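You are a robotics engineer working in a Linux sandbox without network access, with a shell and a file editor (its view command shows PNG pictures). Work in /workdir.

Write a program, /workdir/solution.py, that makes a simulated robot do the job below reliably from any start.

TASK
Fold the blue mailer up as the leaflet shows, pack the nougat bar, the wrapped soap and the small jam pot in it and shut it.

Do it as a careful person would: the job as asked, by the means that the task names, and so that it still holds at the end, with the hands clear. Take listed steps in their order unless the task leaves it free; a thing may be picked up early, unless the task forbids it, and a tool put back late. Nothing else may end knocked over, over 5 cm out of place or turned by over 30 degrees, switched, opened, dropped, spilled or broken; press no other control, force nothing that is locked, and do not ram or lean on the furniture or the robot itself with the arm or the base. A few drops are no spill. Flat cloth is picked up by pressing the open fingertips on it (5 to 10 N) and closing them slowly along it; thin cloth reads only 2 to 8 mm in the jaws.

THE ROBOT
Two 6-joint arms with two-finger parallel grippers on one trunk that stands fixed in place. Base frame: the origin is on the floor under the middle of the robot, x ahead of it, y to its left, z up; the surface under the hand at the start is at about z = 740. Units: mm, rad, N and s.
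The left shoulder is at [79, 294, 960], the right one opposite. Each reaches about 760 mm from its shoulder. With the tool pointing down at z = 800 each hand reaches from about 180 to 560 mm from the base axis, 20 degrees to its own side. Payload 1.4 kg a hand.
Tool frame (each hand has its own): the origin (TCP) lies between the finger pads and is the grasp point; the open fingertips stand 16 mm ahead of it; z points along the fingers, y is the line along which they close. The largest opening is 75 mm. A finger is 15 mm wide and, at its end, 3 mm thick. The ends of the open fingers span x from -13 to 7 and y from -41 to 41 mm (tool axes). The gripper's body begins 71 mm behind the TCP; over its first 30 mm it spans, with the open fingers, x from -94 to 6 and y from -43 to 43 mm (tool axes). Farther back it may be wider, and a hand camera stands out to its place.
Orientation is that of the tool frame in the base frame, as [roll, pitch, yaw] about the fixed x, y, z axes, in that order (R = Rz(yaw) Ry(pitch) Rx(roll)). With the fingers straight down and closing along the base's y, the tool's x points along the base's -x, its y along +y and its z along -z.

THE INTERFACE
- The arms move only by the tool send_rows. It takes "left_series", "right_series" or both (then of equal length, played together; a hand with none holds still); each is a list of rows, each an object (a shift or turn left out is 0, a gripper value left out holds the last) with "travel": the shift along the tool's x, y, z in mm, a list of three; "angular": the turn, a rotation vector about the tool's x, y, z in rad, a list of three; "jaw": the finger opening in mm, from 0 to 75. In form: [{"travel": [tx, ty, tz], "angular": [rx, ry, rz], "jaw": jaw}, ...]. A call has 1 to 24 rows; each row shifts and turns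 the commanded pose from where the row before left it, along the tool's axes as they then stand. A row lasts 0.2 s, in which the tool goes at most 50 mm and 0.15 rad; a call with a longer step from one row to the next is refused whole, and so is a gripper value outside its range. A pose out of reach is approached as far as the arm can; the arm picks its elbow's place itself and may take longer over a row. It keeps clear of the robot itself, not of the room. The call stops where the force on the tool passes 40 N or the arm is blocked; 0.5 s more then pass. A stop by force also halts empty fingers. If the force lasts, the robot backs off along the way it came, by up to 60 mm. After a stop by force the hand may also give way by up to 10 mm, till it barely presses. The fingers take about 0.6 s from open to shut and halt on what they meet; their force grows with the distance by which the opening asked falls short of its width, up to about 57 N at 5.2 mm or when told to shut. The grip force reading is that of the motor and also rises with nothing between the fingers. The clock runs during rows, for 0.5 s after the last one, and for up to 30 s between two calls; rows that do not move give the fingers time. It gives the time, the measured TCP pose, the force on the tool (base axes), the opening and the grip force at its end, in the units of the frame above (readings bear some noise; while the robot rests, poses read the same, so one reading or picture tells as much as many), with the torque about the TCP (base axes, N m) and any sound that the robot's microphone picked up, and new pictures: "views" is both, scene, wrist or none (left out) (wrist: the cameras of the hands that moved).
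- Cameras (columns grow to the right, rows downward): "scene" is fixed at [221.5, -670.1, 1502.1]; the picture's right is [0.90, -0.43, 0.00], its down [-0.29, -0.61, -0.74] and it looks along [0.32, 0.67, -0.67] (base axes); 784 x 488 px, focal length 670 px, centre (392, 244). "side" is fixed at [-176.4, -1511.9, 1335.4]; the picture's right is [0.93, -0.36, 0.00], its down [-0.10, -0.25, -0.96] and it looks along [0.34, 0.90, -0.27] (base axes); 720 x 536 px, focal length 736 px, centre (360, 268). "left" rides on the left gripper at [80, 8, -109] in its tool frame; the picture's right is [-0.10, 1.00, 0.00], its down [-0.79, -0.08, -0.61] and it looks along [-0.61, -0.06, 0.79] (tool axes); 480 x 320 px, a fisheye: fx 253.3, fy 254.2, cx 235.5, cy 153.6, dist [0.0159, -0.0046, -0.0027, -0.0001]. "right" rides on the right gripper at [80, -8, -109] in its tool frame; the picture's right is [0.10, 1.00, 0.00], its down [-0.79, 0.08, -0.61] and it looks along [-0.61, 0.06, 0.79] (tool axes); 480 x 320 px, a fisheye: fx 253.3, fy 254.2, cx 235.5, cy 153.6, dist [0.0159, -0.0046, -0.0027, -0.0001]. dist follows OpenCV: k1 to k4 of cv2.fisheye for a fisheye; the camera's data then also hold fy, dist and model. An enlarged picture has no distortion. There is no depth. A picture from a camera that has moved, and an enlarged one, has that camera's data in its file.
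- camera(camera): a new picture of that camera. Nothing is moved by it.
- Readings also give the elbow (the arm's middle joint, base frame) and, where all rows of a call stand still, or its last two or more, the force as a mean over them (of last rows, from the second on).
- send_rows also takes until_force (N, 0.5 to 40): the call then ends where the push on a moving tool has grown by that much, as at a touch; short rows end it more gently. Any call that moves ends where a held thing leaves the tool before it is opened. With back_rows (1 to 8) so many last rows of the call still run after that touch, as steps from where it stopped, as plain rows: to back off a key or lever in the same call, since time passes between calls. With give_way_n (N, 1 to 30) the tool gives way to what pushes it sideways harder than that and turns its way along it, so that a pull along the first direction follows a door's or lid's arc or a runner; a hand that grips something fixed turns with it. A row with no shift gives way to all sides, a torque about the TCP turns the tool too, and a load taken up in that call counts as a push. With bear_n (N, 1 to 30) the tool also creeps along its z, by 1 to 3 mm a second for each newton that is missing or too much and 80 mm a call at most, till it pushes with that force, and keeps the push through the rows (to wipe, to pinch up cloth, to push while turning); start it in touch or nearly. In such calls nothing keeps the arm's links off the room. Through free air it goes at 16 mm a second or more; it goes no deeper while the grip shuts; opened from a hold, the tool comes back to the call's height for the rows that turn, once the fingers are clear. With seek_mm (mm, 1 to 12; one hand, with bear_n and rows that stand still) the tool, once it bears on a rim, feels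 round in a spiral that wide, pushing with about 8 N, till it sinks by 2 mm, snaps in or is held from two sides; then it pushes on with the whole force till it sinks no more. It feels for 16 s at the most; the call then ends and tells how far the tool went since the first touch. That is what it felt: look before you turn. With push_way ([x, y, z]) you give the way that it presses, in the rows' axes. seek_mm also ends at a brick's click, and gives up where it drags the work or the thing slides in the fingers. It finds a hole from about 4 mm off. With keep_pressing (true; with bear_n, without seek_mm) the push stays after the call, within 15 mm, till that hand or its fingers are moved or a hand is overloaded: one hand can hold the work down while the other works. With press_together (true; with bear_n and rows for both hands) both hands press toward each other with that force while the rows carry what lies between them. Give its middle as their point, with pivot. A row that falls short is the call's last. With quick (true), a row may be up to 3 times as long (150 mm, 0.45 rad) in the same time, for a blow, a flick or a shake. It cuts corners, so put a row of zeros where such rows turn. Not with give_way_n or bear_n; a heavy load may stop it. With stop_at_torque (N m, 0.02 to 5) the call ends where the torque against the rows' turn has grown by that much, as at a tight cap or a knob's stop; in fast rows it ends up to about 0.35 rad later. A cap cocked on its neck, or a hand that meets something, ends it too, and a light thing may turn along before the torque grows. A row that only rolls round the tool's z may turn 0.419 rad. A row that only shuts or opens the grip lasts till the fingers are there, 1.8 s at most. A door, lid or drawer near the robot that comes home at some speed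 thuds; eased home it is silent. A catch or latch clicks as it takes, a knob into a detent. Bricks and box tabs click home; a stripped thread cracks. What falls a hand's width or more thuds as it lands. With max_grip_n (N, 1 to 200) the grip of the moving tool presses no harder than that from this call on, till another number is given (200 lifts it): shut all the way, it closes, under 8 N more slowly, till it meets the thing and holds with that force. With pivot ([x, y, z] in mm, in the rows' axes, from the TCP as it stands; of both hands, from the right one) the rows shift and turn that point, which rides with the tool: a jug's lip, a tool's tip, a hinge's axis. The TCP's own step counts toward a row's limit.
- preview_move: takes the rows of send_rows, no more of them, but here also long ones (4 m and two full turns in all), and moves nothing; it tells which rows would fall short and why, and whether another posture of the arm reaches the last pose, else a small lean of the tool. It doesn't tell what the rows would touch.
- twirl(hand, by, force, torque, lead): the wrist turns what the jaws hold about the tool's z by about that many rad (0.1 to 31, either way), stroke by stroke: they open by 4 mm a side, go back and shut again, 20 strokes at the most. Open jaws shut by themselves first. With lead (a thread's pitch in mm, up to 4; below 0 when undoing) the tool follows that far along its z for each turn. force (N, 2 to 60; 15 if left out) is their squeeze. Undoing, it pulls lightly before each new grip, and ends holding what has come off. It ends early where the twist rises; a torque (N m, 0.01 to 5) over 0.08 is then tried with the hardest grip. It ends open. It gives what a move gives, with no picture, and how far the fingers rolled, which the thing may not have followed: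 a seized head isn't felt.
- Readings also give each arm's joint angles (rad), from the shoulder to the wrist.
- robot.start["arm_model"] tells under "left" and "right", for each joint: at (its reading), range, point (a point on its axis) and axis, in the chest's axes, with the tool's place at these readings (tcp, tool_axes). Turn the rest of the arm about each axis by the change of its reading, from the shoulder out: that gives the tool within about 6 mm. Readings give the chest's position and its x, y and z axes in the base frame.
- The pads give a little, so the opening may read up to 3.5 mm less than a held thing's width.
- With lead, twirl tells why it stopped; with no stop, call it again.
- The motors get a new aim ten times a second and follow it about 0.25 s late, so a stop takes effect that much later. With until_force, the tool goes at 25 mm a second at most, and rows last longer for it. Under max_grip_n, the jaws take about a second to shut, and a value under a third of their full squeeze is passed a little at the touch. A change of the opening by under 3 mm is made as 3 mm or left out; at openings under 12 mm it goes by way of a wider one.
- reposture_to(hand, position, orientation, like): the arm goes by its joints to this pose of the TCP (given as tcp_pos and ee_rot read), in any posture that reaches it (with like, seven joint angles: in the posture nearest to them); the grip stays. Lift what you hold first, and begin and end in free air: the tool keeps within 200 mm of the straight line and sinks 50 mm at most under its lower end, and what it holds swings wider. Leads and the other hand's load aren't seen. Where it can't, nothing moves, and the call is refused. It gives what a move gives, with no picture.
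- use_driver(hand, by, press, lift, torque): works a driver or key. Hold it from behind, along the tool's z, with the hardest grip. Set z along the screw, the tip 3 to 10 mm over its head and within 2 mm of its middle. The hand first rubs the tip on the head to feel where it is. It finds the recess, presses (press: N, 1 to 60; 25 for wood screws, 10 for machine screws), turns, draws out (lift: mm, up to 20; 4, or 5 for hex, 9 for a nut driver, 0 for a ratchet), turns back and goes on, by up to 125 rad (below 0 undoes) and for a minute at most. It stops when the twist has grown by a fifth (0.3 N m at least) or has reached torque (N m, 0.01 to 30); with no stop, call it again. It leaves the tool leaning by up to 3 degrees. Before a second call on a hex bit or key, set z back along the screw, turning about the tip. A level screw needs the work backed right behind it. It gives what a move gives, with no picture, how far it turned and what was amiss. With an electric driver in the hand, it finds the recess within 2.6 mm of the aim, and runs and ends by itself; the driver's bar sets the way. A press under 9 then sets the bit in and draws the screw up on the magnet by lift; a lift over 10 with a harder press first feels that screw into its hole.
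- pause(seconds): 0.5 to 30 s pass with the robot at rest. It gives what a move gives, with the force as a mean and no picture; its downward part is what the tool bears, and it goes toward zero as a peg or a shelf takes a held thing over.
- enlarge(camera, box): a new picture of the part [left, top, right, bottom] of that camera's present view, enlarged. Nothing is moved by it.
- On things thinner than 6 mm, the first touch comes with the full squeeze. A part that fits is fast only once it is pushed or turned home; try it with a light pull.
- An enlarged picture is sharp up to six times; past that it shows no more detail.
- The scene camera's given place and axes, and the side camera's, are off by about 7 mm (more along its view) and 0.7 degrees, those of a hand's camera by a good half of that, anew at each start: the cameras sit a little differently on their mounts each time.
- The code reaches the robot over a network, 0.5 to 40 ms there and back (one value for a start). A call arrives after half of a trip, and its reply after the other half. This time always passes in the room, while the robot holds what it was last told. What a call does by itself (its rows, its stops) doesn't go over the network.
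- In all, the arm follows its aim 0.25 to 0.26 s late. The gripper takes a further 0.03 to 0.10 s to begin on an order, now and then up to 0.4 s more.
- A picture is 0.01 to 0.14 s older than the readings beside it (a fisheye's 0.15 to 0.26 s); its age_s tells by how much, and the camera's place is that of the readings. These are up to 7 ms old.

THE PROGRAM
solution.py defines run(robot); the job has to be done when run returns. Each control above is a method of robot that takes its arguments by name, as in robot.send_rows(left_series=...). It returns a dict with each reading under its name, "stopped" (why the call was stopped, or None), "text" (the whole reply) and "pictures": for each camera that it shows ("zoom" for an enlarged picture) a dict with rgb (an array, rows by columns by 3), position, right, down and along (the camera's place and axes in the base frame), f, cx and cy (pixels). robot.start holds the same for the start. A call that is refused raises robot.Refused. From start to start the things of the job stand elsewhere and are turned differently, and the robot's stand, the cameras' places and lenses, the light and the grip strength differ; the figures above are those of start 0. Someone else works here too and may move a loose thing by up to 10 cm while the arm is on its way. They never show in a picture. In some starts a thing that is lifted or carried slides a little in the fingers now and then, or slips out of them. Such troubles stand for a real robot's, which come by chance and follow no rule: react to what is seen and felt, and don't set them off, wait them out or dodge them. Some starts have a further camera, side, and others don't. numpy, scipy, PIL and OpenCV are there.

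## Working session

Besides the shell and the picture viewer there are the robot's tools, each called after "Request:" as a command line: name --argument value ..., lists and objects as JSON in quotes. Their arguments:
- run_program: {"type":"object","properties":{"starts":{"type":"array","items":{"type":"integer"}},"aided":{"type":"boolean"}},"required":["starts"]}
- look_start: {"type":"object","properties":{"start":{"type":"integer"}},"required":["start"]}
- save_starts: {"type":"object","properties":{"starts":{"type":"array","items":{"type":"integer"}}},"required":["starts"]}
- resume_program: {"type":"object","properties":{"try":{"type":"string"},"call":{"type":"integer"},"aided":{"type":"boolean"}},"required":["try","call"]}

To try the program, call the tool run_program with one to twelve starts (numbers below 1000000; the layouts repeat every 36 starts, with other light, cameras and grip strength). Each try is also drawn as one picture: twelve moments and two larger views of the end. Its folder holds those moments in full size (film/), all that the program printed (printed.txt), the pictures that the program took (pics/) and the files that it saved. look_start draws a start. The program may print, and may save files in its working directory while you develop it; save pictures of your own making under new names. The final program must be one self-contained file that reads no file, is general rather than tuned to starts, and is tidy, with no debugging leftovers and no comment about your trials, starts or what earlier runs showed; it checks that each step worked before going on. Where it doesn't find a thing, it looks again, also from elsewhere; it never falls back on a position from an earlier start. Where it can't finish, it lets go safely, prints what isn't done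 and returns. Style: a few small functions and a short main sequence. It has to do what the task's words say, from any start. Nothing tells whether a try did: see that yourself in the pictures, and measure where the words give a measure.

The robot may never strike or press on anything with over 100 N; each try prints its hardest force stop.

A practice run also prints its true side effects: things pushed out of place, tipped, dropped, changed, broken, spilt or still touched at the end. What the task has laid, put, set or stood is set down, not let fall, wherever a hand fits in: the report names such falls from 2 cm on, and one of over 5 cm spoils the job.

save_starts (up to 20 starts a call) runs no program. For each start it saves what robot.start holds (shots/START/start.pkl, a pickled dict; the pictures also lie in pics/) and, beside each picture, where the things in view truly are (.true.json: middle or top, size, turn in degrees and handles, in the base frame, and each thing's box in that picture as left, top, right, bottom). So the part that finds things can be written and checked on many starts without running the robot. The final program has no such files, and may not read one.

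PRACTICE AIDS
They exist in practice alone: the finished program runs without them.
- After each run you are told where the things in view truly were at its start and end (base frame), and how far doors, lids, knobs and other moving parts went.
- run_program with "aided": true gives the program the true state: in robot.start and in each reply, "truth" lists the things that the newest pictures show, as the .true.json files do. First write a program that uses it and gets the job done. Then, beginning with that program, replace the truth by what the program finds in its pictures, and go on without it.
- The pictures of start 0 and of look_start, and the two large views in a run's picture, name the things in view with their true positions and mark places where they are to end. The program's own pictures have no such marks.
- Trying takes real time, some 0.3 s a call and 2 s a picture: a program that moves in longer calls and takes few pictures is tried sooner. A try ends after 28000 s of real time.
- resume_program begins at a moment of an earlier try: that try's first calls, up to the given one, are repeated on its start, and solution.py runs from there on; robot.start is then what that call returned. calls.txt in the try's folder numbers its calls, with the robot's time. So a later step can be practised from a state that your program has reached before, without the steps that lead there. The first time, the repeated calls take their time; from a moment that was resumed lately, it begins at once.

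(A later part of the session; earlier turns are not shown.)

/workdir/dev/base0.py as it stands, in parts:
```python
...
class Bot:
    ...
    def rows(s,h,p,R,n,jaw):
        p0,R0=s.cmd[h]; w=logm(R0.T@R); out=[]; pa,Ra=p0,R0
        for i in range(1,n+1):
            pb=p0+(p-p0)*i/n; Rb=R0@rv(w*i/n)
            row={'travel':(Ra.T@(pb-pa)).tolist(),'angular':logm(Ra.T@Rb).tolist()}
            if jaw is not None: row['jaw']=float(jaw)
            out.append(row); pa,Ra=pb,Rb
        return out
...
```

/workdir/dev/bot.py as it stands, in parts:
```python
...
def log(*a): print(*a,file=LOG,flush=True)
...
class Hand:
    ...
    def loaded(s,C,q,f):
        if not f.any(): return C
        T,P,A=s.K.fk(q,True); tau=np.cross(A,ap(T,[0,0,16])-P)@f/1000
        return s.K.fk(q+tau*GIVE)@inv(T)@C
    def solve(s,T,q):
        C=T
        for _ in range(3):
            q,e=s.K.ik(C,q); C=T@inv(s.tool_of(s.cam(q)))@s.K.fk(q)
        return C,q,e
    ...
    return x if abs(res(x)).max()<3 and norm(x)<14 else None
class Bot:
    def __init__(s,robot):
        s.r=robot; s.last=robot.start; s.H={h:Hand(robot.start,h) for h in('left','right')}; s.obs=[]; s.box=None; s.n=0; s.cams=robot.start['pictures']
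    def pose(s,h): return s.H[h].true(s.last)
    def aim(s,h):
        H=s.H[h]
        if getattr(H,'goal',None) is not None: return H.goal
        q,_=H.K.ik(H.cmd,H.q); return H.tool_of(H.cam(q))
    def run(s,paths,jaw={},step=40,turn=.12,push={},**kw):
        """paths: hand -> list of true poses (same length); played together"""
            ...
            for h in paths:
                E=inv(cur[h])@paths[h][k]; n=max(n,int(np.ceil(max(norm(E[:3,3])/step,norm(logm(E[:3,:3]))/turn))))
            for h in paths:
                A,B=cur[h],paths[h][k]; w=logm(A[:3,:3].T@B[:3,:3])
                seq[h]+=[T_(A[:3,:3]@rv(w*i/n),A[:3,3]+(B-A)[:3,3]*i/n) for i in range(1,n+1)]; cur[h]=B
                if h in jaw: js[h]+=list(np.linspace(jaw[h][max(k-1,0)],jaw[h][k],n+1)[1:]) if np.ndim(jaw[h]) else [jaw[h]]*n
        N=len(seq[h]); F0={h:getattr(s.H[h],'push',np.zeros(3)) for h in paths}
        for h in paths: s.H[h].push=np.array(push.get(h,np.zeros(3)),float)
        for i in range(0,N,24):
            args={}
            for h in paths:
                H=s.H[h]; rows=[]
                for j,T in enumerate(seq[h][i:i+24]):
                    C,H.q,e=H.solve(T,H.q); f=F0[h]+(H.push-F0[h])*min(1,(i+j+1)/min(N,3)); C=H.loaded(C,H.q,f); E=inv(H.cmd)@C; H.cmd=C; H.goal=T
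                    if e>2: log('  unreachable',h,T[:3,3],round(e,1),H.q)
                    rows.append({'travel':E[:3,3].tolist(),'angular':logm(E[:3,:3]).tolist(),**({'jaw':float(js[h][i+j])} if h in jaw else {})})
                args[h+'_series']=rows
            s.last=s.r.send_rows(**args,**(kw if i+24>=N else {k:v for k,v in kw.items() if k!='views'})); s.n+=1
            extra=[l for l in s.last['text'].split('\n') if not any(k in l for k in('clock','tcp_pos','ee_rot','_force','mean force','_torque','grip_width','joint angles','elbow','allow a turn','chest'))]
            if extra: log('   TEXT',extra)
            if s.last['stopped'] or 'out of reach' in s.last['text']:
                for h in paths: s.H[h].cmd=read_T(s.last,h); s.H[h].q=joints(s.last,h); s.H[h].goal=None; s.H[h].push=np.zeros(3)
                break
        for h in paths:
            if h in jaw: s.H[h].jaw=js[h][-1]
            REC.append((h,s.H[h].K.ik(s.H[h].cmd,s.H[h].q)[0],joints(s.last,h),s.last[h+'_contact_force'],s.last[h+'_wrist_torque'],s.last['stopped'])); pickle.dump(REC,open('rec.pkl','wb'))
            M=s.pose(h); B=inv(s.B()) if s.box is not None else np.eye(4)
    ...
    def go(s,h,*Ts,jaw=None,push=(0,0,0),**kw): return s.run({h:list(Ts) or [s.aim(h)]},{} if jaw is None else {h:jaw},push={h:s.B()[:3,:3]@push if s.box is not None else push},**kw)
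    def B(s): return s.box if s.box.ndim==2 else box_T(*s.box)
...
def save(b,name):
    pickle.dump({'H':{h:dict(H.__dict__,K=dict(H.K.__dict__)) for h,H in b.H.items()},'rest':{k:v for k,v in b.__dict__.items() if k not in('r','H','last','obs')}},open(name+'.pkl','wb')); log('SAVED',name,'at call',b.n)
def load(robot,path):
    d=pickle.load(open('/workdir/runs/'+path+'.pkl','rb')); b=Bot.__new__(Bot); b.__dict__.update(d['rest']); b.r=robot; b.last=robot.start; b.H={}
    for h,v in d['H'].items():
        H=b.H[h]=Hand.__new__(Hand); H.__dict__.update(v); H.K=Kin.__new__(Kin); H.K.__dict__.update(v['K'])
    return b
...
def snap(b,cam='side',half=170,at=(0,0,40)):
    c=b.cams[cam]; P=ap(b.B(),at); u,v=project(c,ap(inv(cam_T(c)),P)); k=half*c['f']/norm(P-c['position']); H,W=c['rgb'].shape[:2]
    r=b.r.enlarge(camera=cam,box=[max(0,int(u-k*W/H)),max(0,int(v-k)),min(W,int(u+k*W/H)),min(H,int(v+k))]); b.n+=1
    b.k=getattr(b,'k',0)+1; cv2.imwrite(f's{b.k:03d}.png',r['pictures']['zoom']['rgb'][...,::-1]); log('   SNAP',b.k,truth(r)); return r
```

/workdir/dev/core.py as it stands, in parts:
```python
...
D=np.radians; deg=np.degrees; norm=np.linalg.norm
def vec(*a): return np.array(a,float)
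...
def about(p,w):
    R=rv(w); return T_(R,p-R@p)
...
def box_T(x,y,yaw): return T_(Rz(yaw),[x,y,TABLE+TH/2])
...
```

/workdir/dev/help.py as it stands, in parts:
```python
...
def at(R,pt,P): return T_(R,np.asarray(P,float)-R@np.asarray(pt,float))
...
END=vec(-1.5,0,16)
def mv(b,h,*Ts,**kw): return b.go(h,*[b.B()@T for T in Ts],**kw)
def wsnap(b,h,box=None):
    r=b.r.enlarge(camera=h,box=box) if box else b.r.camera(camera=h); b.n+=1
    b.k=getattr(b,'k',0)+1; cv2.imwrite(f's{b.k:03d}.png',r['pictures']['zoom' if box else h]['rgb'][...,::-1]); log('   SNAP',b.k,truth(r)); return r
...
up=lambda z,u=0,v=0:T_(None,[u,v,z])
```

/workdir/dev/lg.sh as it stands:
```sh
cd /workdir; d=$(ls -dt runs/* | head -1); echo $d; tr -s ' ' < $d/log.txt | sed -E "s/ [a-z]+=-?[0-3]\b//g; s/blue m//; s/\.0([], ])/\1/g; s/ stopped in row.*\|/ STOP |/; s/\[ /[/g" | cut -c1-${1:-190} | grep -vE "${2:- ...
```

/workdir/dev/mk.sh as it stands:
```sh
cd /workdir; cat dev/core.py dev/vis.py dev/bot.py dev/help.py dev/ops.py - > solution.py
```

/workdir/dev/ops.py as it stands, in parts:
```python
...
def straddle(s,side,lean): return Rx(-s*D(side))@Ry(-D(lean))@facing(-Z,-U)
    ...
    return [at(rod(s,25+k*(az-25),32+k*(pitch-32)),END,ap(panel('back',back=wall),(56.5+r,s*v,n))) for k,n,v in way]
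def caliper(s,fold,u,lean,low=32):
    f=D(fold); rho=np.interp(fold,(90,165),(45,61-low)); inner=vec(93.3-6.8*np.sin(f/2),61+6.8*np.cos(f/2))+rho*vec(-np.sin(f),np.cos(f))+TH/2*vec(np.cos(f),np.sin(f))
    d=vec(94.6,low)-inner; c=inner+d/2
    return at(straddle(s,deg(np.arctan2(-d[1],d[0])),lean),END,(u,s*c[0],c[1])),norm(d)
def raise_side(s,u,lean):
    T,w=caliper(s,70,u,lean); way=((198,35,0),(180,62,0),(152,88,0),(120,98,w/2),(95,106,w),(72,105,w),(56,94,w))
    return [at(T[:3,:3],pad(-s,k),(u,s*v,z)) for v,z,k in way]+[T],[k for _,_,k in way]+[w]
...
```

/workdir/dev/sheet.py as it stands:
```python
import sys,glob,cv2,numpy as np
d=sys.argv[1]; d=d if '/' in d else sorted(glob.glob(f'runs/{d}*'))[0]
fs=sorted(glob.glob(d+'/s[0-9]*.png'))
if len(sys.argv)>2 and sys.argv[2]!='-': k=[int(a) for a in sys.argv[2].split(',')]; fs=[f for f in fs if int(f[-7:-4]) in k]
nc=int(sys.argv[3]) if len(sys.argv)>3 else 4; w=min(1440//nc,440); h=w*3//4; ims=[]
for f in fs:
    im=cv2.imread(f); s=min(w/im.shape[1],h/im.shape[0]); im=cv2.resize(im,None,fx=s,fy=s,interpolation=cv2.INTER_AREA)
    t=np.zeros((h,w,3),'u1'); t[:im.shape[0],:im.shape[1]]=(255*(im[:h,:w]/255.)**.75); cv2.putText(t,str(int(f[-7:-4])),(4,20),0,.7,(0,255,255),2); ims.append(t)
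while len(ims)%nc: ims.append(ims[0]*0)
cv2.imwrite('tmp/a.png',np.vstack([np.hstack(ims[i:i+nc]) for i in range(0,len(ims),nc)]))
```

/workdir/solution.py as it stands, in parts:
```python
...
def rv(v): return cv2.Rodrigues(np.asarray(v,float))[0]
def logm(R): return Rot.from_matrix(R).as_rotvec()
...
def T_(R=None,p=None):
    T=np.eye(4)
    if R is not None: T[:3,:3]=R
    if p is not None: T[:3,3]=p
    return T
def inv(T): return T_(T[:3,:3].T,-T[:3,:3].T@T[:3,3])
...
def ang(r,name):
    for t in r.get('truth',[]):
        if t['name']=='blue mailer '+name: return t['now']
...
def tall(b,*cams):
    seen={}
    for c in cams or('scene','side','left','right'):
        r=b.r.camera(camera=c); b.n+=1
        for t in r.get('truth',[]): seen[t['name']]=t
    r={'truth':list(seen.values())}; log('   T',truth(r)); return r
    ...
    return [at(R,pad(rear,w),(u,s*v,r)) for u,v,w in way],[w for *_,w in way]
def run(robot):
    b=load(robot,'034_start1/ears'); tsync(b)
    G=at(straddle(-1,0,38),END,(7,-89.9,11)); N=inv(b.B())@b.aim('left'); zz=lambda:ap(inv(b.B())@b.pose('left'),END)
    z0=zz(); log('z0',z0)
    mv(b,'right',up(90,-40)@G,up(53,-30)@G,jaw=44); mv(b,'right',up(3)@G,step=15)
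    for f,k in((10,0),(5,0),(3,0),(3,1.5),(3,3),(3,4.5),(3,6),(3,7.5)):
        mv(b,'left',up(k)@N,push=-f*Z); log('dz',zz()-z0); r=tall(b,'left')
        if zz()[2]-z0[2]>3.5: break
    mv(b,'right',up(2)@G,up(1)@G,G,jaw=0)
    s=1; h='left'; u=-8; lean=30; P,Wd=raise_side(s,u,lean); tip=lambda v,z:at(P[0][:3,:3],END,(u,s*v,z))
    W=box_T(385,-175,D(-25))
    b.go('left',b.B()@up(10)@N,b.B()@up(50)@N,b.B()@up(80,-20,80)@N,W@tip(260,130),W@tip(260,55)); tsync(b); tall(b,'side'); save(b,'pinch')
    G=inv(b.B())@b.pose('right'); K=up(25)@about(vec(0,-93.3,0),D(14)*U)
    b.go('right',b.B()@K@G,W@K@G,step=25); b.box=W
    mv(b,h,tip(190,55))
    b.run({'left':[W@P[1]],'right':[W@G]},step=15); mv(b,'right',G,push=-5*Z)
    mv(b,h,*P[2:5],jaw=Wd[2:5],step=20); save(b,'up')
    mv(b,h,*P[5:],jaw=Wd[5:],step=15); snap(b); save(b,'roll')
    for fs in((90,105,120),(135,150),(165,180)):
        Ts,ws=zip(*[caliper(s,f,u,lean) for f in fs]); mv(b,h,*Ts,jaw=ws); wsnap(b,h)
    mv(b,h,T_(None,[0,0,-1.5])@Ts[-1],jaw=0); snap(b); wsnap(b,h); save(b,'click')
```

```bash
cd /workdir; python3 - <<'E'
s=open('dev/bot.py').read()
a=s.index("        for i in range(0,N,24):"); e=s.index("            extra=[l for l")
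new='''        rows={h:[] for h in paths}
        for i in range(N):
            C={}
            for h in paths:
                H=s.H[h]; T=H.goal=seq[h][i]; c,H.q,e=H.solve(T,H.q); C[h]=H.loaded(c,H.q,F0[h]+(H.push-F0[h])*min(1,(i+1)/min(N,3)))
                if e>2: log('  unreachable',h,T[:3,3],round(e,1),H.q)
            n=max(steps(s.H[h].cmd,C[h],49,.145) for h in paths)
            for h in paths:
                H=s.H[h]
                for T in between(H.cmd,C[h],n):
                    E=inv(H.cmd)@T; H.cmd=T; rows[h].append({'travel':E[:3,3].tolist(),'angular':logm(E[:3,:3]).tolist(),**({'jaw':float(js[h][i])} if h in jaw else {})})
        N=len(rows[h])
        for i in range(0,N,24):
            s.last=s.r.send_rows(**{h+'_series':rows[h][i:i+24] for h in paths},**(kw if i+24>=N else {k:v for k,v in kw.items() if k!='views'})); s.n+=1
'''
s=s[:a]+new+s[e:]
s=s.replace("class Bot:","""def steps(A,B,step,turn): E=inv(A)@B; return max(1,int(np.ceil(max(norm(E[:3,3])/step,norm(logm(E[:3,:3]))/turn))))
def between(A,B,n): w=logm(A[:3,:3].T@B[:3,:3]); return [T_(A[:3,:3]@rv(w*i/n),A[:3,3]+(B-A)[:3,3]*i/n) for i in range(1,n+1)]
class Bot:""")
open('dev/bot.py','w').write(s)
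s=open('dev/sheet.py').read().replace("\ncv2.imwrite","\nif ims: cv2.imwrite"); open('dev/sheet.py','w').write(s)
s=open('solution.py').read(); r=s[s.index('def run(robot)'):]
r=r.replace("        if zz()[2]-z0[2]>3.5: break\n","        if (ang(tall(b,'side'),'back wall') or ang(r,'back wall') or ang(r,'front wall')+3.5)<89.5: break\n").replace("((10,0),(5,0),(3,0),(3,1.5),(3,3),(3,4.5),(3,6),(3,7.5))","((8,0),(4,0),(3,1.5),(3,3),(3,4.5),(3,6),(3,7.5))")
open('tmp/r.py','w').write(r)
E
sh dev/mk.sh < tmp/r.py
```

```text
(no output)
```

Request:
resume_program --try "034_start1" --call 142 --aided true

```text
start 1: the program ran to its end; ended at 242 s after 44 calls; force stops 0; side effects: gift mailer right front ear is still touched; gift mailer right back ear is still touched; gift mailer left side is still touched; gift mailer left inner is still touched; picture: runs/042_start1/film.png
truly, at the start (base frame, mm): blue mailer middle [357.0, -116.0, 741.0], turned -90.0 degrees; nougat bar middle [606.0, 113.0, 748.0], turned 103.0 degrees; blue mailer inside top [361.0, -116.0, 743.0], turned -90.0 degrees; wrapped soap middle [484.0, 109.0, 750.0], turned -23.0 degrees; small jam pot middle [332.0, 160.0, 755.0], turned -97.0 degrees; blue mailer front wall middle [270.0, -116.0, 741.0], turned to 0.0 degrees (shut 90.0, open 0.0); blue mailer right front ear middle [271.0, -231.0, 741.0], turned to -0.0 degrees (shut 90.0, open 0.0); blue mailer right outer wall middle [356.0, -240.0, 741.0], turned to -0.0 degrees (shut 90.0, open 0.0); blue mailer left front ear middle [272.0, -1.0, 741.0], turned to -0.0 degrees (shut 90.0, open 0.0); blue mailer back wall middle [444.0, -117.0, 741.0], turned to -0.0 degrees (shut 90.0, open 0.0);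 blue mailer left outer wall middle [358.0, 8.0, 741.0], turned to -0.0 degrees (shut 90.0, open 0.0); blue mailer right wall top middle [356.0, -274.0, 741.0], turned to 0.0 degrees (shut 90.0, open 0.0); blue mailer right back ear middle [442.0, -232.0, 741.0], turned to 0.0 degrees (shut 90.0, open 0.0); blue mailer left wall top middle [358.0, 42.0, 741.0], turned to 0.0 degrees (shut 90.0, open 0.0); blue mailer right inner wall middle [356.0, -307.0, 741.0], turned to 0.0 degrees (shut 90.0, open 0.0); blue mailer left back ear middle [443.0, -2.0, 741.0], turned to 0.0 degrees (shut 90.0, open 0.0)
truly, at the end (base frame, mm): blue mailer middle [384.0, -179.0, 741.0], turned -115.0 degrees; nougat bar middle [606.0, 113.0, 748.0], turned 103.0 degrees; wrapped soap middle [482.0, 110.0, 750.0], turned -23.0 degrees; small jam pot middle [332.0, 160.0, 755.0], turned -97.0 degrees; blue mailer left wall top middle [422.0, -97.0, 802.0], turned to 99.2 degrees (shut 90.0, open 0.0); blue mailer left outer wall middle [423.0, -94.0, 772.0], turned to 89.9 degrees (shut 90.0, open 0.0); blue mailer left inner wall middle [416.0, -110.0, 773.0], turned to 60.3 degrees (shut 90.0, open 0.0); blue mailer right front ear middle [317.0, -246.0, 772.0], turned to 91.3 degrees (shut 90.0, open 0.0); blue mailer left front ear middle [391.0, -83.0, 772.0], turned to 89.5 degrees (shut 90.0, open 0.0); blue mailer right back ear middle [376.0, -274.0, 771.0], turned to 91.2 degrees (shut 90.0, open 0.0); blue mailer right outer wall middle [333.0, -292.0, 742.0], turned to 0.8 degrees (shut 90.0, open 0.0); blue mailer left back ear middle [451.0, -111.0, 771.0], turned to 89.5 degrees (shut 90.0, open 0.0); blue mailer right wall top middle [319.0, -323.0, 743.0], turned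 to 1.3 degrees (shut 90.0, open 0.0); blue mailer left lid wing middle [483.0, -109.0, 858.0], turned to 0.0 degrees (shut 90.0, open 0.0); blue mailer front wall middle [331.0, -155.0, 772.0], turned to 86.3 degrees (shut 90.0, open 0.0); blue mailer right inner wall middle [305.0, -353.0, 744.0], turned to 1.3 degrees (shut 90.0, open 0.0)
truly, parts that move: blue mailer front wall turns from 90 (shut) to 0 (open) degrees: 0 at the start, 0 to 90.2 on the way, 86.3 at the end; blue mailer right front ear turns from 90 (shut) to 0 (open) degrees: -0 at the start, -0 to 91.4 on the way, 91.3 at the end; blue mailer right outer wall turns from 90 (shut) to 0 (open) degrees: -0 at the start, -0 to 2.7 on the way, 0.8 at the end; blue mailer left front ear turns from 90 (shut) to 0 (open) degrees: -0 at the start, -0 to 90 on the way, 89.5 at the end; blue mailer back wall turns from 90 (shut) to 0 (open) degrees: -0 at the start, -0 to 92.4 on the way, 88.5 at the end; blue mailer left outer wall turns from 90 (shut) to 0 (open) degrees: -0 at the start, -0 to 90.4 on the way, 89.9 at the end; blue mailer right wall top turns from 90 (shut) to 0 (open) degrees: 0 at the start, 0 to 1.8 on the way, 1.3 at the end; blue mailer right back ear turns from 90 (shut) to 0 (open) degrees: 0 at the start, 0 to 91.2 on the way, 91.2 at the end
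```

```bash
cd /workdir; sh dev/lg.sh 230 'SNAP' - 3
```

```text
runs/042_start1
 T lfe=85 lbe=92 rfe=84 fw=90 bw=92 rbe=83 [397, -278, 742] yaw-100 tilt0
z0 [-0.3 74.9 38.9]
144 r 217.1 to [-24.2 -89.9 64.3] err [0.3 -0.3 -1.6] F [0.4 -1.9 2.4] w 44.4 | lfe=85 lbe=92 rfe=84 rbe=83 fw=90 bw=92 [397, -278, 742] yaw-100 tilt0
145 r 218.4 to [5.8 -89.9 14.3] err [-0.8 0.3 -2.3] F [-1.8 -0.4 2.9] w 44.4 | rfe=84 rbe=83 lfe=85 lbe=92 fw=90 [397, -278, 742] yaw-100 tilt0
146 l 219.4 to [-2.5 74. 48.8] err [3.3 -1.1 -2. ] F [-2.2 3.2 8.8] w 0 | rfe=84 rbe=83 lfe=85 lbe=92 fw=89 [397, -278, 741] yaw-100 tilt0
dz [2.5 -1.6 7. ]
 T rfe=84 rbe=83 lfe=85 lbe=92 fw=89 [397, -278, 741] yaw-100 tilt0
 T rfe=84 rbe=83 lfe=85 lbe=92 fw=89 [397, -278, 741] yaw-100 tilt0
149 l 220.4 to [-2.5 74. 48.8] err [3.4 -2.1 0.2] F [3.7 -2.8 -1.5] w 0 | rfe=84 rbe=83 lfe=85 lbe=92 fw=89 [397, -278, 741] yaw-100 tilt0
dz [2.6 -2.6 9.1]
 T rfe=84 rbe=83 lfe=85 lbe=92 fw=89 [397, -278, 741] yaw-100 tilt0
 T rfe=84 rbe=83 lfe=85 lbe=92 fw=89 [397, -278, 741] yaw-100 tilt0
152 l 221.2 to [-2.5 74. 50.3] err [3.3 -1.3 -1.1] F [-1.3 0.6 1.8] w 0 | rfe=84 rbe=83 lfe=85 lbe=92 fw=88 [397, -278, 741] yaw-100 tilt0
dz [2.4 -1.8 9.2]
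 T rfe=84 rbe=83 lfe=85 lbe=92 fw=88 [397, -278, 741] yaw-100 tilt0
 T rfe=84 rbe=83 lfe=85 lbe=92 fw=88 [397, -278, 741] yaw-100 tilt0
155 l 222 to [-2.5 74. 51.8] err [3.6 -1.1 -2.4] F [-0.6 0.4 1.8] w 0 | rfe=84 rbe=83 lfe=85 lbe=92 fw=88 [397, -278, 741] yaw-100 tilt0
dz [2.8 -1.6 9.4]
 T rfe=84 rbe=83 lfe=85 lbe=92 fw=88 [397, -278, 741] yaw-100 tilt0
 T rfe=84 rbe=83 lfe=85 lbe=92 fw=88 [397, -278, 741] yaw-100 tilt0
158 l 222.8 to [-2.5 74. 53.3] err [3.8 -1.3 -3.3] F [3.7 -2.6 -3.4] w 0 | rfe=84 rbe=83 lfe=85 lbe=92 fw=88 [397, -278, 741] yaw-100 tilt0
dz [3. -1.7 10. ]
 T rfe=84 rbe=83 lfe=85 lbe=92 fw=88 [397, -278, 741] yaw-100 tilt0
 T rfe=84 rbe=83 lfe=85 lbe=92 fw=88 [397, -278, 741] yaw-100 tilt0
161 l 223.6 to [-2.5 74. 54.8] err [3. -1.2 -4.7] F [1.7 -2.3 -0.8] w 0 | rfe=84 rbe=83 lfe=84 lbe=90 fw=87 [397, -278, 741] yaw-100 tilt0
dz [2.1 -1.6 10. ]
 T rfe=84 rbe=83 lfe=84 lbe=90 fw=87 [397, -278, 741] yaw-100 tilt0
 T rfe=84 rbe=83 lfe=84 lbe=90 fw=87 [397, -278, 741] yaw-100 tilt0
164 l 224.3 to [-2.5 74. 56.3] err [2.9 -0.7 -5.9] F [-3.5 3.1 1.8] w 0 | rfe=84 lfe=84 rbe=83 lbe=89 fw=86 [397, -278, 742] yaw-100 tilt0
dz [2. -1.1 10.2]
 T rfe=84 lfe=84 rbe=83 lbe=89 fw=86 [397, -278, 741] yaw-100 tilt0
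 T rfe=84 lfe=84 rbe=83 lbe=89 fw=86 [397, -278, 741] yaw-100 tilt0
167 r 225.6 to [5.8 -89.9 11.3] err [1.2 -0.9 -0.4] F [-3. 0.2 8.7] w 2.2 | rfe=91 lfe=84 rbe=91 lbe=89 fw=86 [398, -278, 741] yaw-100 tilt0
168 l 228.7 to [24.1 351. 55.7] err [7.2 -2. 3.2] F [-3.5 0.3 2.5] w 0 | rfe=91 rbe=91 fw=86 bw=88 lfe=84 [398, -279, 742] yaw-100 tilt0
 T rfe=91 rbe=91 fw=86 bw=88 lfe=84 [398, -279, 742] yaw-100 tilt0
 T rfe=91 rbe=91 fw=86 bw=88 lfe=84 [398, -279, 742] yaw-100 tilt0
SAVED pinch at call 170
171 r 230.8 to [-50.7 7.1 36.5] err [-0.2 -1.2 -2.1] F [2.7 0.8 -3.7] w 2.2 | rfe=91 rbe=91 fw=86 bw=88 [380, -180, 786] yaw-114 tilt14
172 l 231.7 to [-9.3 189.4 55.7] err [6.4 -1.1 0.8] F [4.4 1. -1.6] w 0 | rfe=91 rbe=91 fw=86 bw=88 [380, -180, 786] yaw-114 tilt14
173 l 232.8 to [-9.3 179.4 62.7] err [5.7 0.8 -1.1] F [1.6 -0. -1.9] w 0 | 
173 r 232.8 to [6.3 -90.2 11.1] err [1. 2. 0.1] F [-4. -3.7 9. ] w 2.2 | liw=8 rfe=91 rbe=91 lwt=9 low=30 fw=86 lfe=84 bw=88 [384, -176, 744] yaw-114 tilt1
174 r 233.8 to [6.3 -90.2 11.1] err [0.9 1.5 -0.7] F [-5.4 -1.4 15.4] w 2.2 | liw=8 rfe=91 rbe=91 lwt=9 low=30 fw=86 lfe=84 bw=88 [384, -176, 743] yaw-114 tilt1
175 l 235.3 to [-9.3 118. 81.2] err [6.1 1.3 2.3] F [-3.6 1.2 2. ] w 69.4 | rfe=91 rbe=91 liw=6 lwt=7 low=86 lfe=89 lbe=89 fw=86 [384, -176, 743] yaw-114 tilt1
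SAVED up at call 175
176 l 237 to [-9.3 70.5 58.3] err [7.5 1.4 3.1] F [0.3 3.2 4.3] w 69.4 | lwt=54 liw=13 rfe=91 rbe=91 low=90 lfe=90 lbe=90 fw=86 [385, -176, 743] yaw-114 tilt1
SAVED roll at call 177
178 l 238.8 to [-9.3 73.7 39.6] err [9.2 0.5 5. ] F [-4.9 4. 2.3] w 41.3 | lwt=99 liw=12 rfe=91 low=90 rbe=91 lfe=90 lbe=90 fw=86 [384, -178, 741] yaw-114 tilt0
180 l 240.2 to [-9.3 82. 34.3] err [10. -0.9 5.7] F [-1.2 1.2 4.7] w 25 | lwt=99 liw=44 low=90 rfe=91 lfe=90 rbe=91 lbe=90 fw=86 [384, -179, 741] yaw-114 tilt0
182 l 241.4 to [-9.3 89.9 32.5] err [9.9 -4.7 7. ] F [-5.7 6.2 5. ] w 16.3 | lwt=99 low=90 liw=60 rfe=91 lfe=90 rbe=91 lbe=90 fw=86 [384, -179, 742] yaw-114 tilt0
184 l 242.2 to [-9.3 89.9 31. ] err [10.1 -4.7 8.2] F [-5.6 5. 8.6] w 16.3 | lwt=99 low=90 liw=60 rfe=91 lfe=90 rbe=91 lbe=90 fw=86 [384, -179, 741] yaw-115 tilt0
SAVED click at call 186
```

```bash
cd /workdir
sh dev/mk.sh <<'E'
def run(robot):
    b=load(robot,'042_start1/click'); h='left'; T=lambda z,w:at(straddle(1,0,30),END,(-8,95.5-w/2,z))
    mv(b,h,T(30,30),T(22,38),T(10,42),jaw=[30,38,42]); wsnap(b,h)
    mv(b,h,T(10,34),T(11,26),T(12,18),T(13,11),jaw=[34,26,18,11]); wsnap(b,h)
    mv(b,h,T(13.5,10),T(14,10),T(14.5,10),jaw=0); wsnap(b,h); save(b,'sq')
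    mv(b,h,T(15,14),T(16,20),T(17,30),jaw=40); wsnap(b,h)
E
```

```text
(no output)
```

Request:
resume_program --try "042_start1" --call 186 --aided true

```text
start 1: the program ran to its end; ended at 247 s after 8 calls; force stops 0; side effects: gift mailer right front ear is still touched; gift mailer right back ear is still touched; picture: runs/043_start1/film.png
truly, at the start (base frame, mm): blue mailer middle [357.0, -116.0, 741.0], turned -90.0 degrees; nougat bar middle [606.0, 113.0, 748.0], turned 103.0 degrees; blue mailer inside top [361.0, -116.0, 743.0], turned -90.0 degrees; wrapped soap middle [484.0, 109.0, 750.0], turned -23.0 degrees; small jam pot middle [332.0, 160.0, 755.0], turned -97.0 degrees; blue mailer front wall middle [270.0, -116.0, 741.0], turned to 0.0 degrees (shut 90.0, open 0.0); blue mailer right front ear middle [271.0, -231.0, 741.0], turned to -0.0 degrees (shut 90.0, open 0.0); blue mailer right outer wall middle [356.0, -240.0, 741.0], turned to -0.0 degrees (shut 90.0, open 0.0); blue mailer left front ear middle [272.0, -1.0, 741.0], turned to -0.0 degrees (shut 90.0, open 0.0); blue mailer back wall middle [444.0, -117.0, 741.0], turned to -0.0 degrees (shut 90.0, open 0.0); blue mailer left outer wall middle [358.0, 8.0, 741.0], turned to -0.0 degrees (shut 90.0, open 0.0); blue mailer right wall top middle [356.0, -274.0, 741.0], turned to 0.0 degrees (shut 90.0, open 0.0); blue mailer right back ear middle [442.0, -232.0, 741.0], turned to 0.0 degrees (shut 90.0, open 0.0); blue mailer left wall top middle [358.0, 42.0, 741.0], turned to 0.0 degrees (shut 90.0, open 0.0); blue mailer right inner wall middle [356.0, -307.0, 741.0], turned to 0.0 degrees (shut 90.0, open 0.0); blue mailer left back ear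 middle [443.0, -2.0, 741.0], turned to 0.0 degrees (shut 90.0, open 0.0)
truly, at the end (base frame, mm): blue mailer middle [384.0, -181.0, 741.0], turned -115.0 degrees; nougat bar middle [606.0, 113.0, 748.0], turned 103.0 degrees; blue mailer inside top [388.0, -182.0, 743.0], turned -115.0 degrees; wrapped soap middle [482.0, 110.0, 750.0], turned -23.0 degrees; small jam pot middle [332.0, 160.0, 755.0], turned -97.0 degrees; blue mailer left inner wall middle [420.0, -102.0, 774.0], turned to 100.4 degrees (shut 90.0, open 0.0); blue mailer left outer wall middle [423.0, -96.0, 772.0], turned to 89.6 degrees (shut 90.0, open 0.0); blue mailer left front ear middle [391.0, -85.0, 772.0], turned to 89.5 degrees (shut 90.0, open 0.0); blue mailer right front ear middle [317.0, -248.0, 772.0], turned to 91.8 degrees (shut 90.0, open 0.0); blue mailer left wall top middle [422.0, -99.0, 803.0], turned to 78.8 degrees (shut 90.0, open 0.0); blue mailer right back ear middle [376.0, -275.0, 771.0], turned to 91.6 degrees (shut 90.0, open 0.0); blue mailer left back ear middle [451.0, -112.0, 771.0], turned to 89.5 degrees (shut 90.0, open 0.0); blue mailer right outer wall middle [332.0, -293.0, 742.0], turned to 0.8 degrees (shut 90.0, open 0.0); blue mailer right wall top middle [318.0, -324.0, 742.0], turned to 1.3 degrees (shut 90.0, open 0.0); blue mailer front wall middle [331.0, -156.0, 772.0], turned to 86.4 degrees (shut 90.0, open 0.0); blue mailer right inner wall middle [304.0, -354.0, 744.0], turned to 1.3 degrees (shut 90.0, open 0.0)
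truly, parts that move: blue mailer front wall turns from 90 (shut) to 0 (open) degrees: 0 at the start, 0 to 90.2 on the way, 86.4 at the end; blue mailer right front ear turns from 90 (shut) to 0 (open) degrees: -0 at the start, -0 to 92 on the way, 91.8 at the end; blue mailer right outer wall turns from 90 (shut) to 0 (open) degrees: -0 at the start, -0 to 2.7 on the way, 0.8 at the end; blue mailer left front ear turns from 90 (shut) to 0 (open) degrees: -0 at the start, -0 to 90 on the way, 89.5 at the end; blue mailer back wall turns from 90 (shut) to 0 (open) degrees: -0 at the start, -0 to 92.4 on the way, 88.6 at the end; blue mailer left outer wall turns from 90 (shut) to 0 (open) degrees: -0 at the start, -0 to 90.4 on the way, 89.6 at the end; blue mailer right wall top turns from 90 (shut) to 0 (open) degrees: 0 at the start, 0 to 1.8 on the way, 1.3 at the end; blue mailer right back ear turns from 90 (shut) to 0 (open) degrees: 0 at the start, 0 to 92 on the way, 91.6 at the end
```

```bash
cd /workdir; sh dev/lg.sh 230 'SNAP' - 4
```

```text
runs/043_start1
187 l 243.4 to [-9.3 74.5 10.5] err [9.2 -0.8 4.7] F [1.6 -0. 1.8] w 42 | liw=50 low=89 rfe=91 lfe=89 lwt=98 rbe=91 lbe=89 fw=86 bw=89 [384, -179, 741] yaw-115 tilt0
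189 l 244.8 to [-9.3 90. 13.5] err [11.1 -2.2 2.9] F [4.2 -2.4 0.1] w 11.5 | low=90 liw=107 lfe=90 rfe=92 lwt=70 rbe=92 lbe=90 fw=86 [384, -181, 741] yaw-115 tilt0
191 l 246.1 to [-9.3 90.5 15. ] err [10.9 -1.5 1.6] F [6.5 -3.4 -1.6] w 8.4 | low=90 liw=105 lfe=90 rfe=92 lwt=75 rbe=92 lbe=90 fw=86 [384, -181, 742] yaw-115 tilt0
SAVED sq at call 192
193 l 247.3 to [-9.3 80.5 17.5] err [8.1 -0.6 3.3] F [-4. 1.7 0.3] w 39.6 | liw=100 low=90 lfe=90 rfe=92 lwt=79 rbe=92 lbe=90 fw=86 [384, -181, 741] yaw-115 tilt0
```

View /workdir/tmp/a.png

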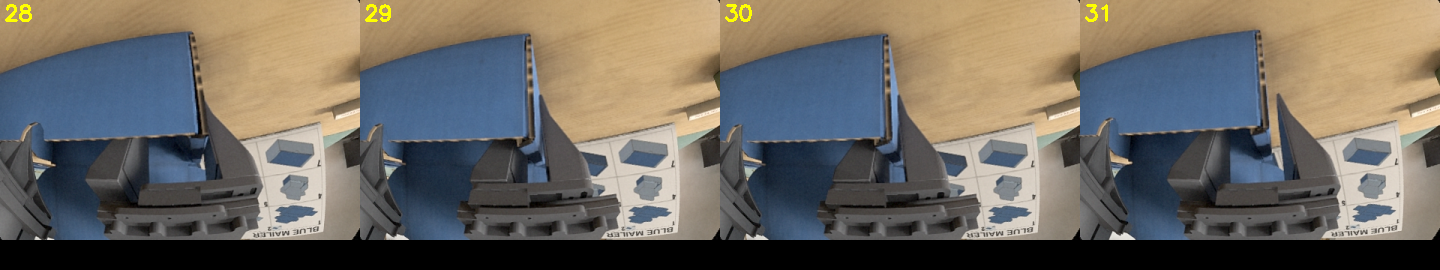

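```bash
cd /workdir
grep -il click runs/043_start1/* ; tail -5 runs/043_start1/calls.txt | cut -c1-200
sh dev/mk.sh <<'E'
def run(robot):
    b=load(robot,'043_start1/sq'); h='left'; T=lambda z,v:at(straddle(1,0,15),END,(-8,v,z))
    G=inv(b.B())@b.aim(h)
    mv(b,h,up(2)@G,up(30)@G,T(75,89),jaw=22); mv(b,h,T(72,88),T(69,88),T(66,88),jaw=0)
    for f in(8,16,24):
        r=mv(b,h,T(61,88),push=-f*Z,step=2); log({k:v for k,v in r.items() if 'sound' in k}); tall(b,'side')
    mv(b,h,T(80,88)); wsnap(b,h); tall(b,'side')
    mv(b,h,T(150,30)); wsnap(b,h); wsnap(b,h,[200,60,400,200])
E
```

```text
runs/043_start1/solution.py
runs/043_start1/sq.pkl
190 244.8 s camera
191 246.1 s send_rows
192 246.2 s camera
193 247.3 s send_rows
194 247.3 s cameragrep: runs/043_start1/film: Is a directory
grep: runs/043_start1/pics: Is a directory
```

Request:
resume_program --try "043_start1" --call 192 --aided true

```text
start 1: the program ran to its end; ended at 254 s after 14 calls; force stops 0; side effects: gift mailer right front ear is still touched; gift mailer right back ear is still touched; picture: runs/044_start1/film.png
truly, at the start (base frame, mm): blue mailer middle [357.0, -116.0, 741.0], turned -90.0 degrees; nougat bar middle [606.0, 113.0, 748.0], turned 103.0 degrees; blue mailer inside top [361.0, -116.0, 743.0], turned -90.0 degrees; wrapped soap middle [484.0, 109.0, 750.0], turned -23.0 degrees; small jam pot middle [332.0, 160.0, 755.0], turned -97.0 degrees; blue mailer front wall middle [270.0, -116.0, 741.0], turned to 0.0 degrees (shut 90.0, open 0.0); blue mailer right front ear middle [271.0, -231.0, 741.0], turned to -0.0 degrees (shut 90.0, open 0.0); blue mailer right outer wall middle [356.0, -240.0, 741.0], turned to -0.0 degrees (shut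 90.0, open 0.0); blue mailer left front ear middle [272.0, -1.0, 741.0], turned to -0.0 degrees (shut 90.0, open 0.0); blue mailer back wall middle [444.0, -117.0, 741.0], turned to -0.0 degrees (shut 90.0, open 0.0); blue mailer left outer wall middle [358.0, 8.0, 741.0], turned to -0.0 degrees (shut 90.0, open 0.0); blue mailer right wall top middle [356.0, -274.0, 741.0], turned to 0.0 degrees (shut 90.0, open 0.0); blue mailer right back ear middle [442.0, -232.0, 741.0], turned to 0.0 degrees (shut 90.0, open 0.0); blue mailer left wall top middle [358.0, 42.0, 741.0], turned to 0.0 degrees (shut 90.0, open 0.0); blue mailer right inner wall middle [356.0, -307.0, 741.0], turned to 0.0 degrees (shut 90.0, open 0.0); blue mailer left back ear middle [443.0, -2.0, 741.0], turned to 0.0 degrees (shut 90.0, open 0.0)
truly, at the end (base frame, mm): blue mailer middle [384.0, -181.0, 741.0], turned -115.0 degrees; nougat bar middle [606.0, 113.0, 748.0], turned 103.0 degrees; blue mailer inside top [388.0, -182.0, 743.0], turned -115.0 degrees; wrapped soap middle [482.0, 110.0, 750.0], turned -23.0 degrees; small jam pot middle [332.0, 160.0, 755.0], turned -97.0 degrees; blue mailer right front ear middle [317.0, -248.0, 772.0], turned to 91.6 degrees (shut 90.0, open 0.0); blue mailer right back ear middle [376.0, -275.0, 771.0], turned to 91.5 degrees (shut 90.0, open 0.0); blue mailer right outer wall middle [333.0, -293.0, 742.0], turned to 0.8 degrees (shut 90.0, open 0.0); blue mailer left wall top middle [422.0, -99.0, 802.0], turned to 93.7 degrees (shut 90.0, open 0.0); blue mailer right wall top middle [318.0, -324.0, 742.0], turned to 1.3 degrees (shut 90.0, open 0.0); blue mailer left lid wing middle [484.0, -112.0, 858.0], turned to -0.6 degrees (shut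 90.0, open 0.0); blue mailer left front ear middle [392.0, -85.0, 772.0], turned to 89.5 degrees (shut 90.0, open 0.0); blue mailer left inner wall middle [420.0, -102.0, 772.0], turned to 85.7 degrees (shut 90.0, open 0.0); blue mailer left outer wall middle [423.0, -96.0, 772.0], turned to 89.5 degrees (shut 90.0, open 0.0); blue mailer front wall middle [331.0, -156.0, 772.0], turned to 86.4 degrees (shut 90.0, open 0.0); blue mailer lid middle [441.0, -207.0, 857.0], turned to -2.7 degrees (shut 90.0, open 0.0)
truly, parts that move: blue mailer front wall turns from 90 (shut) to 0 (open) degrees: 0 at the start, 0 to 86.5 on the way, 86.4 at the end; blue mailer right front ear turns from 90 (shut) to 0 (open) degrees: -0 at the start, -0 to 92 on the way, 91.6 at the end; blue mailer right outer wall turns from 90 (shut) to 0 (open) degrees: -0 at the start, -0 to 0.8 on the way, 0.8 at the end; blue mailer left front ear turns from 90 (shut) to 0 (open) degrees: -0 at the start, -0 to 89.5 on the way, 89.5 at the end; blue mailer back wall turns from 90 (shut) to 0 (open) degrees: -0 at the start, -0 to 88.7 on the way, 88.5 at the end; blue mailer left outer wall turns from 90 (shut) to 0 (open) degrees: -0 at the start, -0 to 89.9 on the way, 89.5 at the end; blue mailer right wall top turns from 90 (shut) to 0 (open) degrees: 0 at the start, 0 to 1.3 on the way, 1.3 at the end; blue mailer right back ear turns from 90 (shut) to 0 (open) degrees: 0 at the start, 0 to 92 on the way, 91.5 at the end
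```

```bash
cd /workdir; sh dev/lg.sh 230 'NONE' - 3
```

```text
runs/044_start1
193 l 247.9 to [-9.4 89. 75.9] err [5.7 -0.6 2.4] F [-10.9 5. -0.8] w 21.6 | rfe=92 lwt=79 rbe=92 liw=100 low=90 lfe=90 lbe=90 fw=86 [384, -181, 741] yaw-115 tilt0
194 l 249.1 to [-9.4 88. 66.9] err [6. -0.1 2.9] F [0.2 -0.4 1.3] w 0 | lwt=79 rfe=92 rbe=92 liw=100 low=90 lfe=90 lbe=90 fw=86 [384, -181, 741] yaw-115 tilt0
 TEXT ['heard: click, click']
195 l 250.2 to [-9.4 88. 61.9] err [3.7 1.5 0.5] F [3.6 -2.6 14.2] w 0 | lwt=86 rfe=92 rbe=92 liw=93 low=90 lfe=90 lbe=90 fw=86 [384, -181, 741] yaw-115 tilt0
{}
 T lwt=86 rfe=92 rbe=92 liw=93 low=90 lfe=90 lbe=90 fw=86 [384, -181, 741] yaw-115 tilt0
197 l 251.2 to [-9.4 88. 61.9] err [2.1 1.6 -3.6] F [0.2 -0. 22.3] w 0 | lwt=95 rfe=92 rbe=92 low=90 liw=86 lfe=90 lbe=90 fw=86 [384, -181, 741] yaw-115 tilt0
{}
 T lwt=95 rfe=92 rbe=92 low=90 liw=86 lfe=90 lbe=90 fw=86 [384, -181, 741] yaw-115 tilt0
199 l 252.1 to [-9.4 88. 61.9] err [-0.4 3.1 -10.7] F [0.6 -1. 29.6] w 0 | lwt=95 rfe=92 rbe=91 low=90 liw=86 lfe=90 lbe=90 fw=86 [384, -181, 741] yaw-115 tilt0
{}
 T lwt=95 rfe=92 rbe=91 low=90 liw=86 lfe=90 lbe=90 fw=86 [384, -181, 741] yaw-115 tilt0
201 l 253.1 to [-9.4 88. 80.9] err [3.9 -0.7 0.6] F [11.4 -4.7 -0.2] w 0 | rfe=92 lwt=94 rbe=92 low=90 liw=86 lfe=90 lbe=90 fw=86 [384, -181, 741] yaw-115 tilt0
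 SNAP 31 rfe=92 lwt=94 rbe=92 low=90 liw=86 lfe=90 lbe=90 fw=86 [384, -181, 741] yaw-115 tilt0
 T rfe=92 lwt=94 rbe=92 low=90 liw=86 lfe=90 lbe=90 fw=86 [384, -181, 741] yaw-115 tilt0
 unreachable left [393.5 -124.5 883. ] 21.2 [0.9 1.1 0.5 1.2 1.7 0.5]
 unreachable left [385.4 -142.1 906.3] 30 [0.9 1.1 0.5 1.3 1.7 0.5]
 TEXT ["left hand out of reach, approached as far as the arm can: row 2 (row 2: the arm can't take that pose from this posture; short by 18 mm and 0 rad)"]
204 l 254.2 to [-9.4 30. 150.9] err [5.7 28.5 -32.2] F [-5.4 2.2 0.1] w 0 | rfe=92 rbe=92 lwt=94 liw=86 lfe=90 low=90 fw=86 [384, -181, 741] yaw-115 tilt0
 SNAP 32 rfe=92 rbe=92 lwt=94 lfe=90 liw=86 low=90 fw=86 [384, -181, 741] yaw-115 tilt0
 SNAP 33 rfe=92 rbe=92 lwt=94 lfe=90 liw=86 low=90 fw=86 [384, -181, 741] yaw-115 tilt0
```

View /workdir/tmp/a.png

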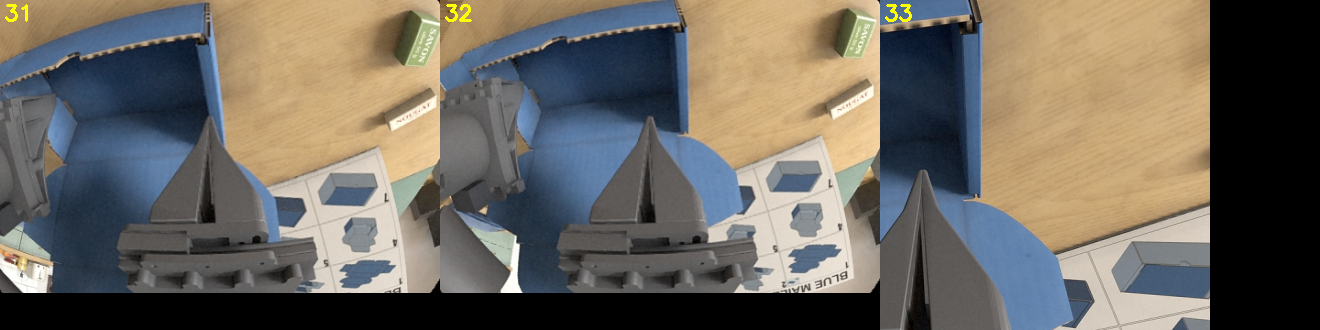

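```bash
cd /workdir
cat >> dev/ops.py <<'E'
def astride(s,z,w=9,u=-8,lean=30): return at(straddle(s,0,lean),END,(u,s*(94.5-w/2),z))
def side_wall(b,h,o,W):
    s=b.H[h].side; u=-8; P,Wd=raise_side(s,u,30); tip=lambda v,z:at(P[0][:3,:3],END,(u,s*v,z))
    G=inv(b.B())@b.aim(o); K=up(25)@about(vec(0,-s*93.3,0),s*D(14)*U)
    b.go(h,W@tip(260,130),W@tip(260,55),jaw=0); b.go(o,b.B()@K@G,W@K@G,step=25); b.box=W
    mv(b,h,tip(190,55)); b.run({h:[W@P[1]],o:[W@G]},step=15,push={o:-5*Z})
    mv(b,h,*P[2:5],jaw=Wd[2:5],step=20); mv(b,h,*P[5:],jaw=Wd[5:],step=15)
    Ts,ws=zip(*[caliper(s,f,u,30,np.interp(f,(90,150),(32,13))) for f in(90,105,120,135,148)]); mv(b,h,*Ts,jaw=ws); wsnap(b,h)
    ws=(38,32,25,18,11); mv(b,h,*[astride(s,9+i,w-2) for i,w in enumerate(ws)],jaw=ws)
    mv(b,h,*[astride(s,z) for z in(13.5,14,14.5)],jaw=0); wsnap(b,h)
    mv(b,h,astride(s,15),astride(s,16),astride(s,76),jaw=22); mv(b,h,astride(s,72,13),astride(s,69,13),astride(s,66,13),jaw=0)
    mv(b,h,astride(s,61,13),push=-15*Z,step=2); mv(b,h,astride(s,75,13)); wsnap(b,h)
def hold_side(b,h,u=-8,lean=30):
    s=b.H[h].side; T=lambda z:astride(s,z,9,u,lean)
    mv(b,h,T(80),T(78),T(50),T(26),jaw=26); mv(b,h,T(25),T(24.5),T(24),jaw=0)
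E
sed -i 's/def caliper(s,fold,u,lean,low=32):/def caliper(s,fold,u,lean,low=32):/; s/rho=np.interp(fold,(90,165),(45,61-low))/rho=np.interp(fold,(90,150),(45,51))/' dev/ops.py
sh dev/mk.sh <<'E'
def run(robot):
    b=load(robot,'043_start1/sq'); h='left'; s=1
    mv(b,h,astride(s,15),astride(s,16),astride(s,76),jaw=22); mv(b,h,astride(s,72,13),astride(s,69,13),astride(s,66,13),jaw=0)
    mv(b,h,astride(s,61,13),push=-15*Z,step=2); mv(b,h,astride(s,75,13))
    hold_side(b,h); G=inv(b.B())@b.aim('right')
    mv(b,'right',up(1)@G,up(2)@G,up(3)@G,up(70,-30)@G,jaw=30); tall(b,'side','scene'); save(b,'left')
    side_wall(b,'right','left',box_T(400,-175,D(-10))); tall(b,'side','scene'); snap(b); save(b,'tray')
E
```

```text
(no output)
```

Request:
resume_program --try "043_start1" --call 192 --aided true

```text
start 1: the program ran to its end; ended at 276 s after 28 calls; force stops 1, the hardest at 40 N; side effects: gift mailer right roll is still touched; gift mailer right inner is still touched; gift mailer left side is still touched; gift mailer left inner is still touched; picture: runs/045_start1/film.png
truly, at the start (base frame, mm): blue mailer middle [357.0, -116.0, 741.0], turned -90.0 degrees; nougat bar middle [606.0, 113.0, 748.0], turned 103.0 degrees; blue mailer inside top [361.0, -116.0, 743.0], turned -90.0 degrees; wrapped soap middle [484.0, 109.0, 750.0], turned -23.0 degrees; small jam pot middle [332.0, 160.0, 755.0], turned -97.0 degrees; blue mailer front wall middle [270.0, -116.0, 741.0], turned to 0.0 degrees (shut 90.0, open 0.0); blue mailer right front ear middle [271.0, -231.0, 741.0], turned to -0.0 degrees (shut 90.0, open 0.0); blue mailer right outer wall middle [356.0, -240.0, 741.0], turned to -0.0 degrees (shut 90.0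, open 0.0); blue mailer left front ear middle [272.0, -1.0, 741.0], turned to -0.0 degrees (shut 90.0, open 0.0); blue mailer back wall middle [444.0, -117.0, 741.0], turned to -0.0 degrees (shut 90.0, open 0.0); blue mailer left outer wall middle [358.0, 8.0, 741.0], turned to -0.0 degrees (shut 90.0, open 0.0); blue mailer right wall top middle [356.0, -274.0, 741.0], turned to 0.0 degrees (shut 90.0, open 0.0); blue mailer right back ear middle [442.0, -232.0, 741.0], turned to 0.0 degrees (shut 90.0, open 0.0); blue mailer left wall top middle [358.0, 42.0, 741.0], turned to 0.0 degrees (shut 90.0, open 0.0); blue mailer right inner wall middle [356.0, -307.0, 741.0], turned to 0.0 degrees (shut 90.0, open 0.0); blue mailer left back ear middle [443.0, -2.0, 741.0], turned to 0.0 degrees (shut 90.0, open 0.0)
truly, at the end (base frame, mm): blue mailer middle [396.0, -186.0, 746.0], turned -101.0 degrees; nougat bar middle [606.0, 113.0, 748.0], turned 103.0 degrees; blue mailer inside top [400.0, -186.0, 747.0], turned -101.0 degrees; wrapped soap middle [482.0, 110.0, 750.0], turned -23.0 degrees; small jam pot middle [332.0, 160.0, 755.0], turned -97.0 degrees; blue mailer left inner wall middle [413.0, -100.0, 773.0], turned to 89.4 degrees (shut 90.0, open 0.0); blue mailer left outer wall middle [415.0, -93.0, 772.0], turned to 90.4 degrees (shut 90.0, open 0.0); blue mailer left wall top middle [414.0, -96.0, 803.0], turned to 91.0 degrees (shut 90.0, open 0.0); blue mailer right wall top middle [379.0, -271.0, 811.0], turned to 90.0 degrees (shut 90.0, open 0.0); blue mailer left front ear middle [383.0, -90.0, 772.0], turned to 89.9 degrees (shut 90.0, open 0.0); blue mailer left back ear middle [446.0, -103.0, 771.0], turned to 89.9 degrees (shut 90.0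, open 0.0); blue mailer right inner wall middle [379.0, -269.0, 781.0], turned to 89.3 degrees (shut 90.0, open 0.0); blue mailer right front ear middle [347.0, -266.0, 780.0], turned to 89.5 degrees (shut 90.0, open 0.0); blue mailer right outer wall middle [378.0, -276.0, 781.0], turned to 89.5 degrees (shut 90.0, open 0.0); blue mailer right back ear middle [410.0, -279.0, 779.0], turned to 89.5 degrees (shut 90.0, open 0.0); blue mailer right lid wing middle [436.0, -295.0, 867.0], turned to 0.2 degrees (shut 90.0, open 0.0)
truly, parts that move: blue mailer front wall turns from 90 (shut) to 0 (open) degrees: 0 at the start, 0 to 87 on the way, 87 at the end; blue mailer right front ear turns from 90 (shut) to 0 (open) degrees: -0 at the start, -0 to 91.8 on the way, 89.5 at the end; blue mailer right outer wall turns from 90 (shut) to 0 (open) degrees: -0 at the start, -0 to 90.4 on the way, 89.5 at the end; blue mailer left front ear turns from 90 (shut) to 0 (open) degrees: -0 at the start, -0 to 90 on the way, 89.9 at the end; blue mailer back wall turns from 90 (shut) to 0 (open) degrees: -0 at the start, -0 to 88.6 on the way, 88.6 at the end; blue mailer left outer wall turns from 90 (shut) to 0 (open) degrees: -0 at the start, -0 to 90.4 on the way, 90.4 at the end; blue mailer right wall top turns from 90 (shut) to 0 (open) degrees: 0 at the start, 0 to 99.1 on the way, 90 at the end; blue mailer right back ear turns from 90 (shut) to 0 (open) degrees: 0 at the start, 0 to 91.7 on the way, 89.5 at the end
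```

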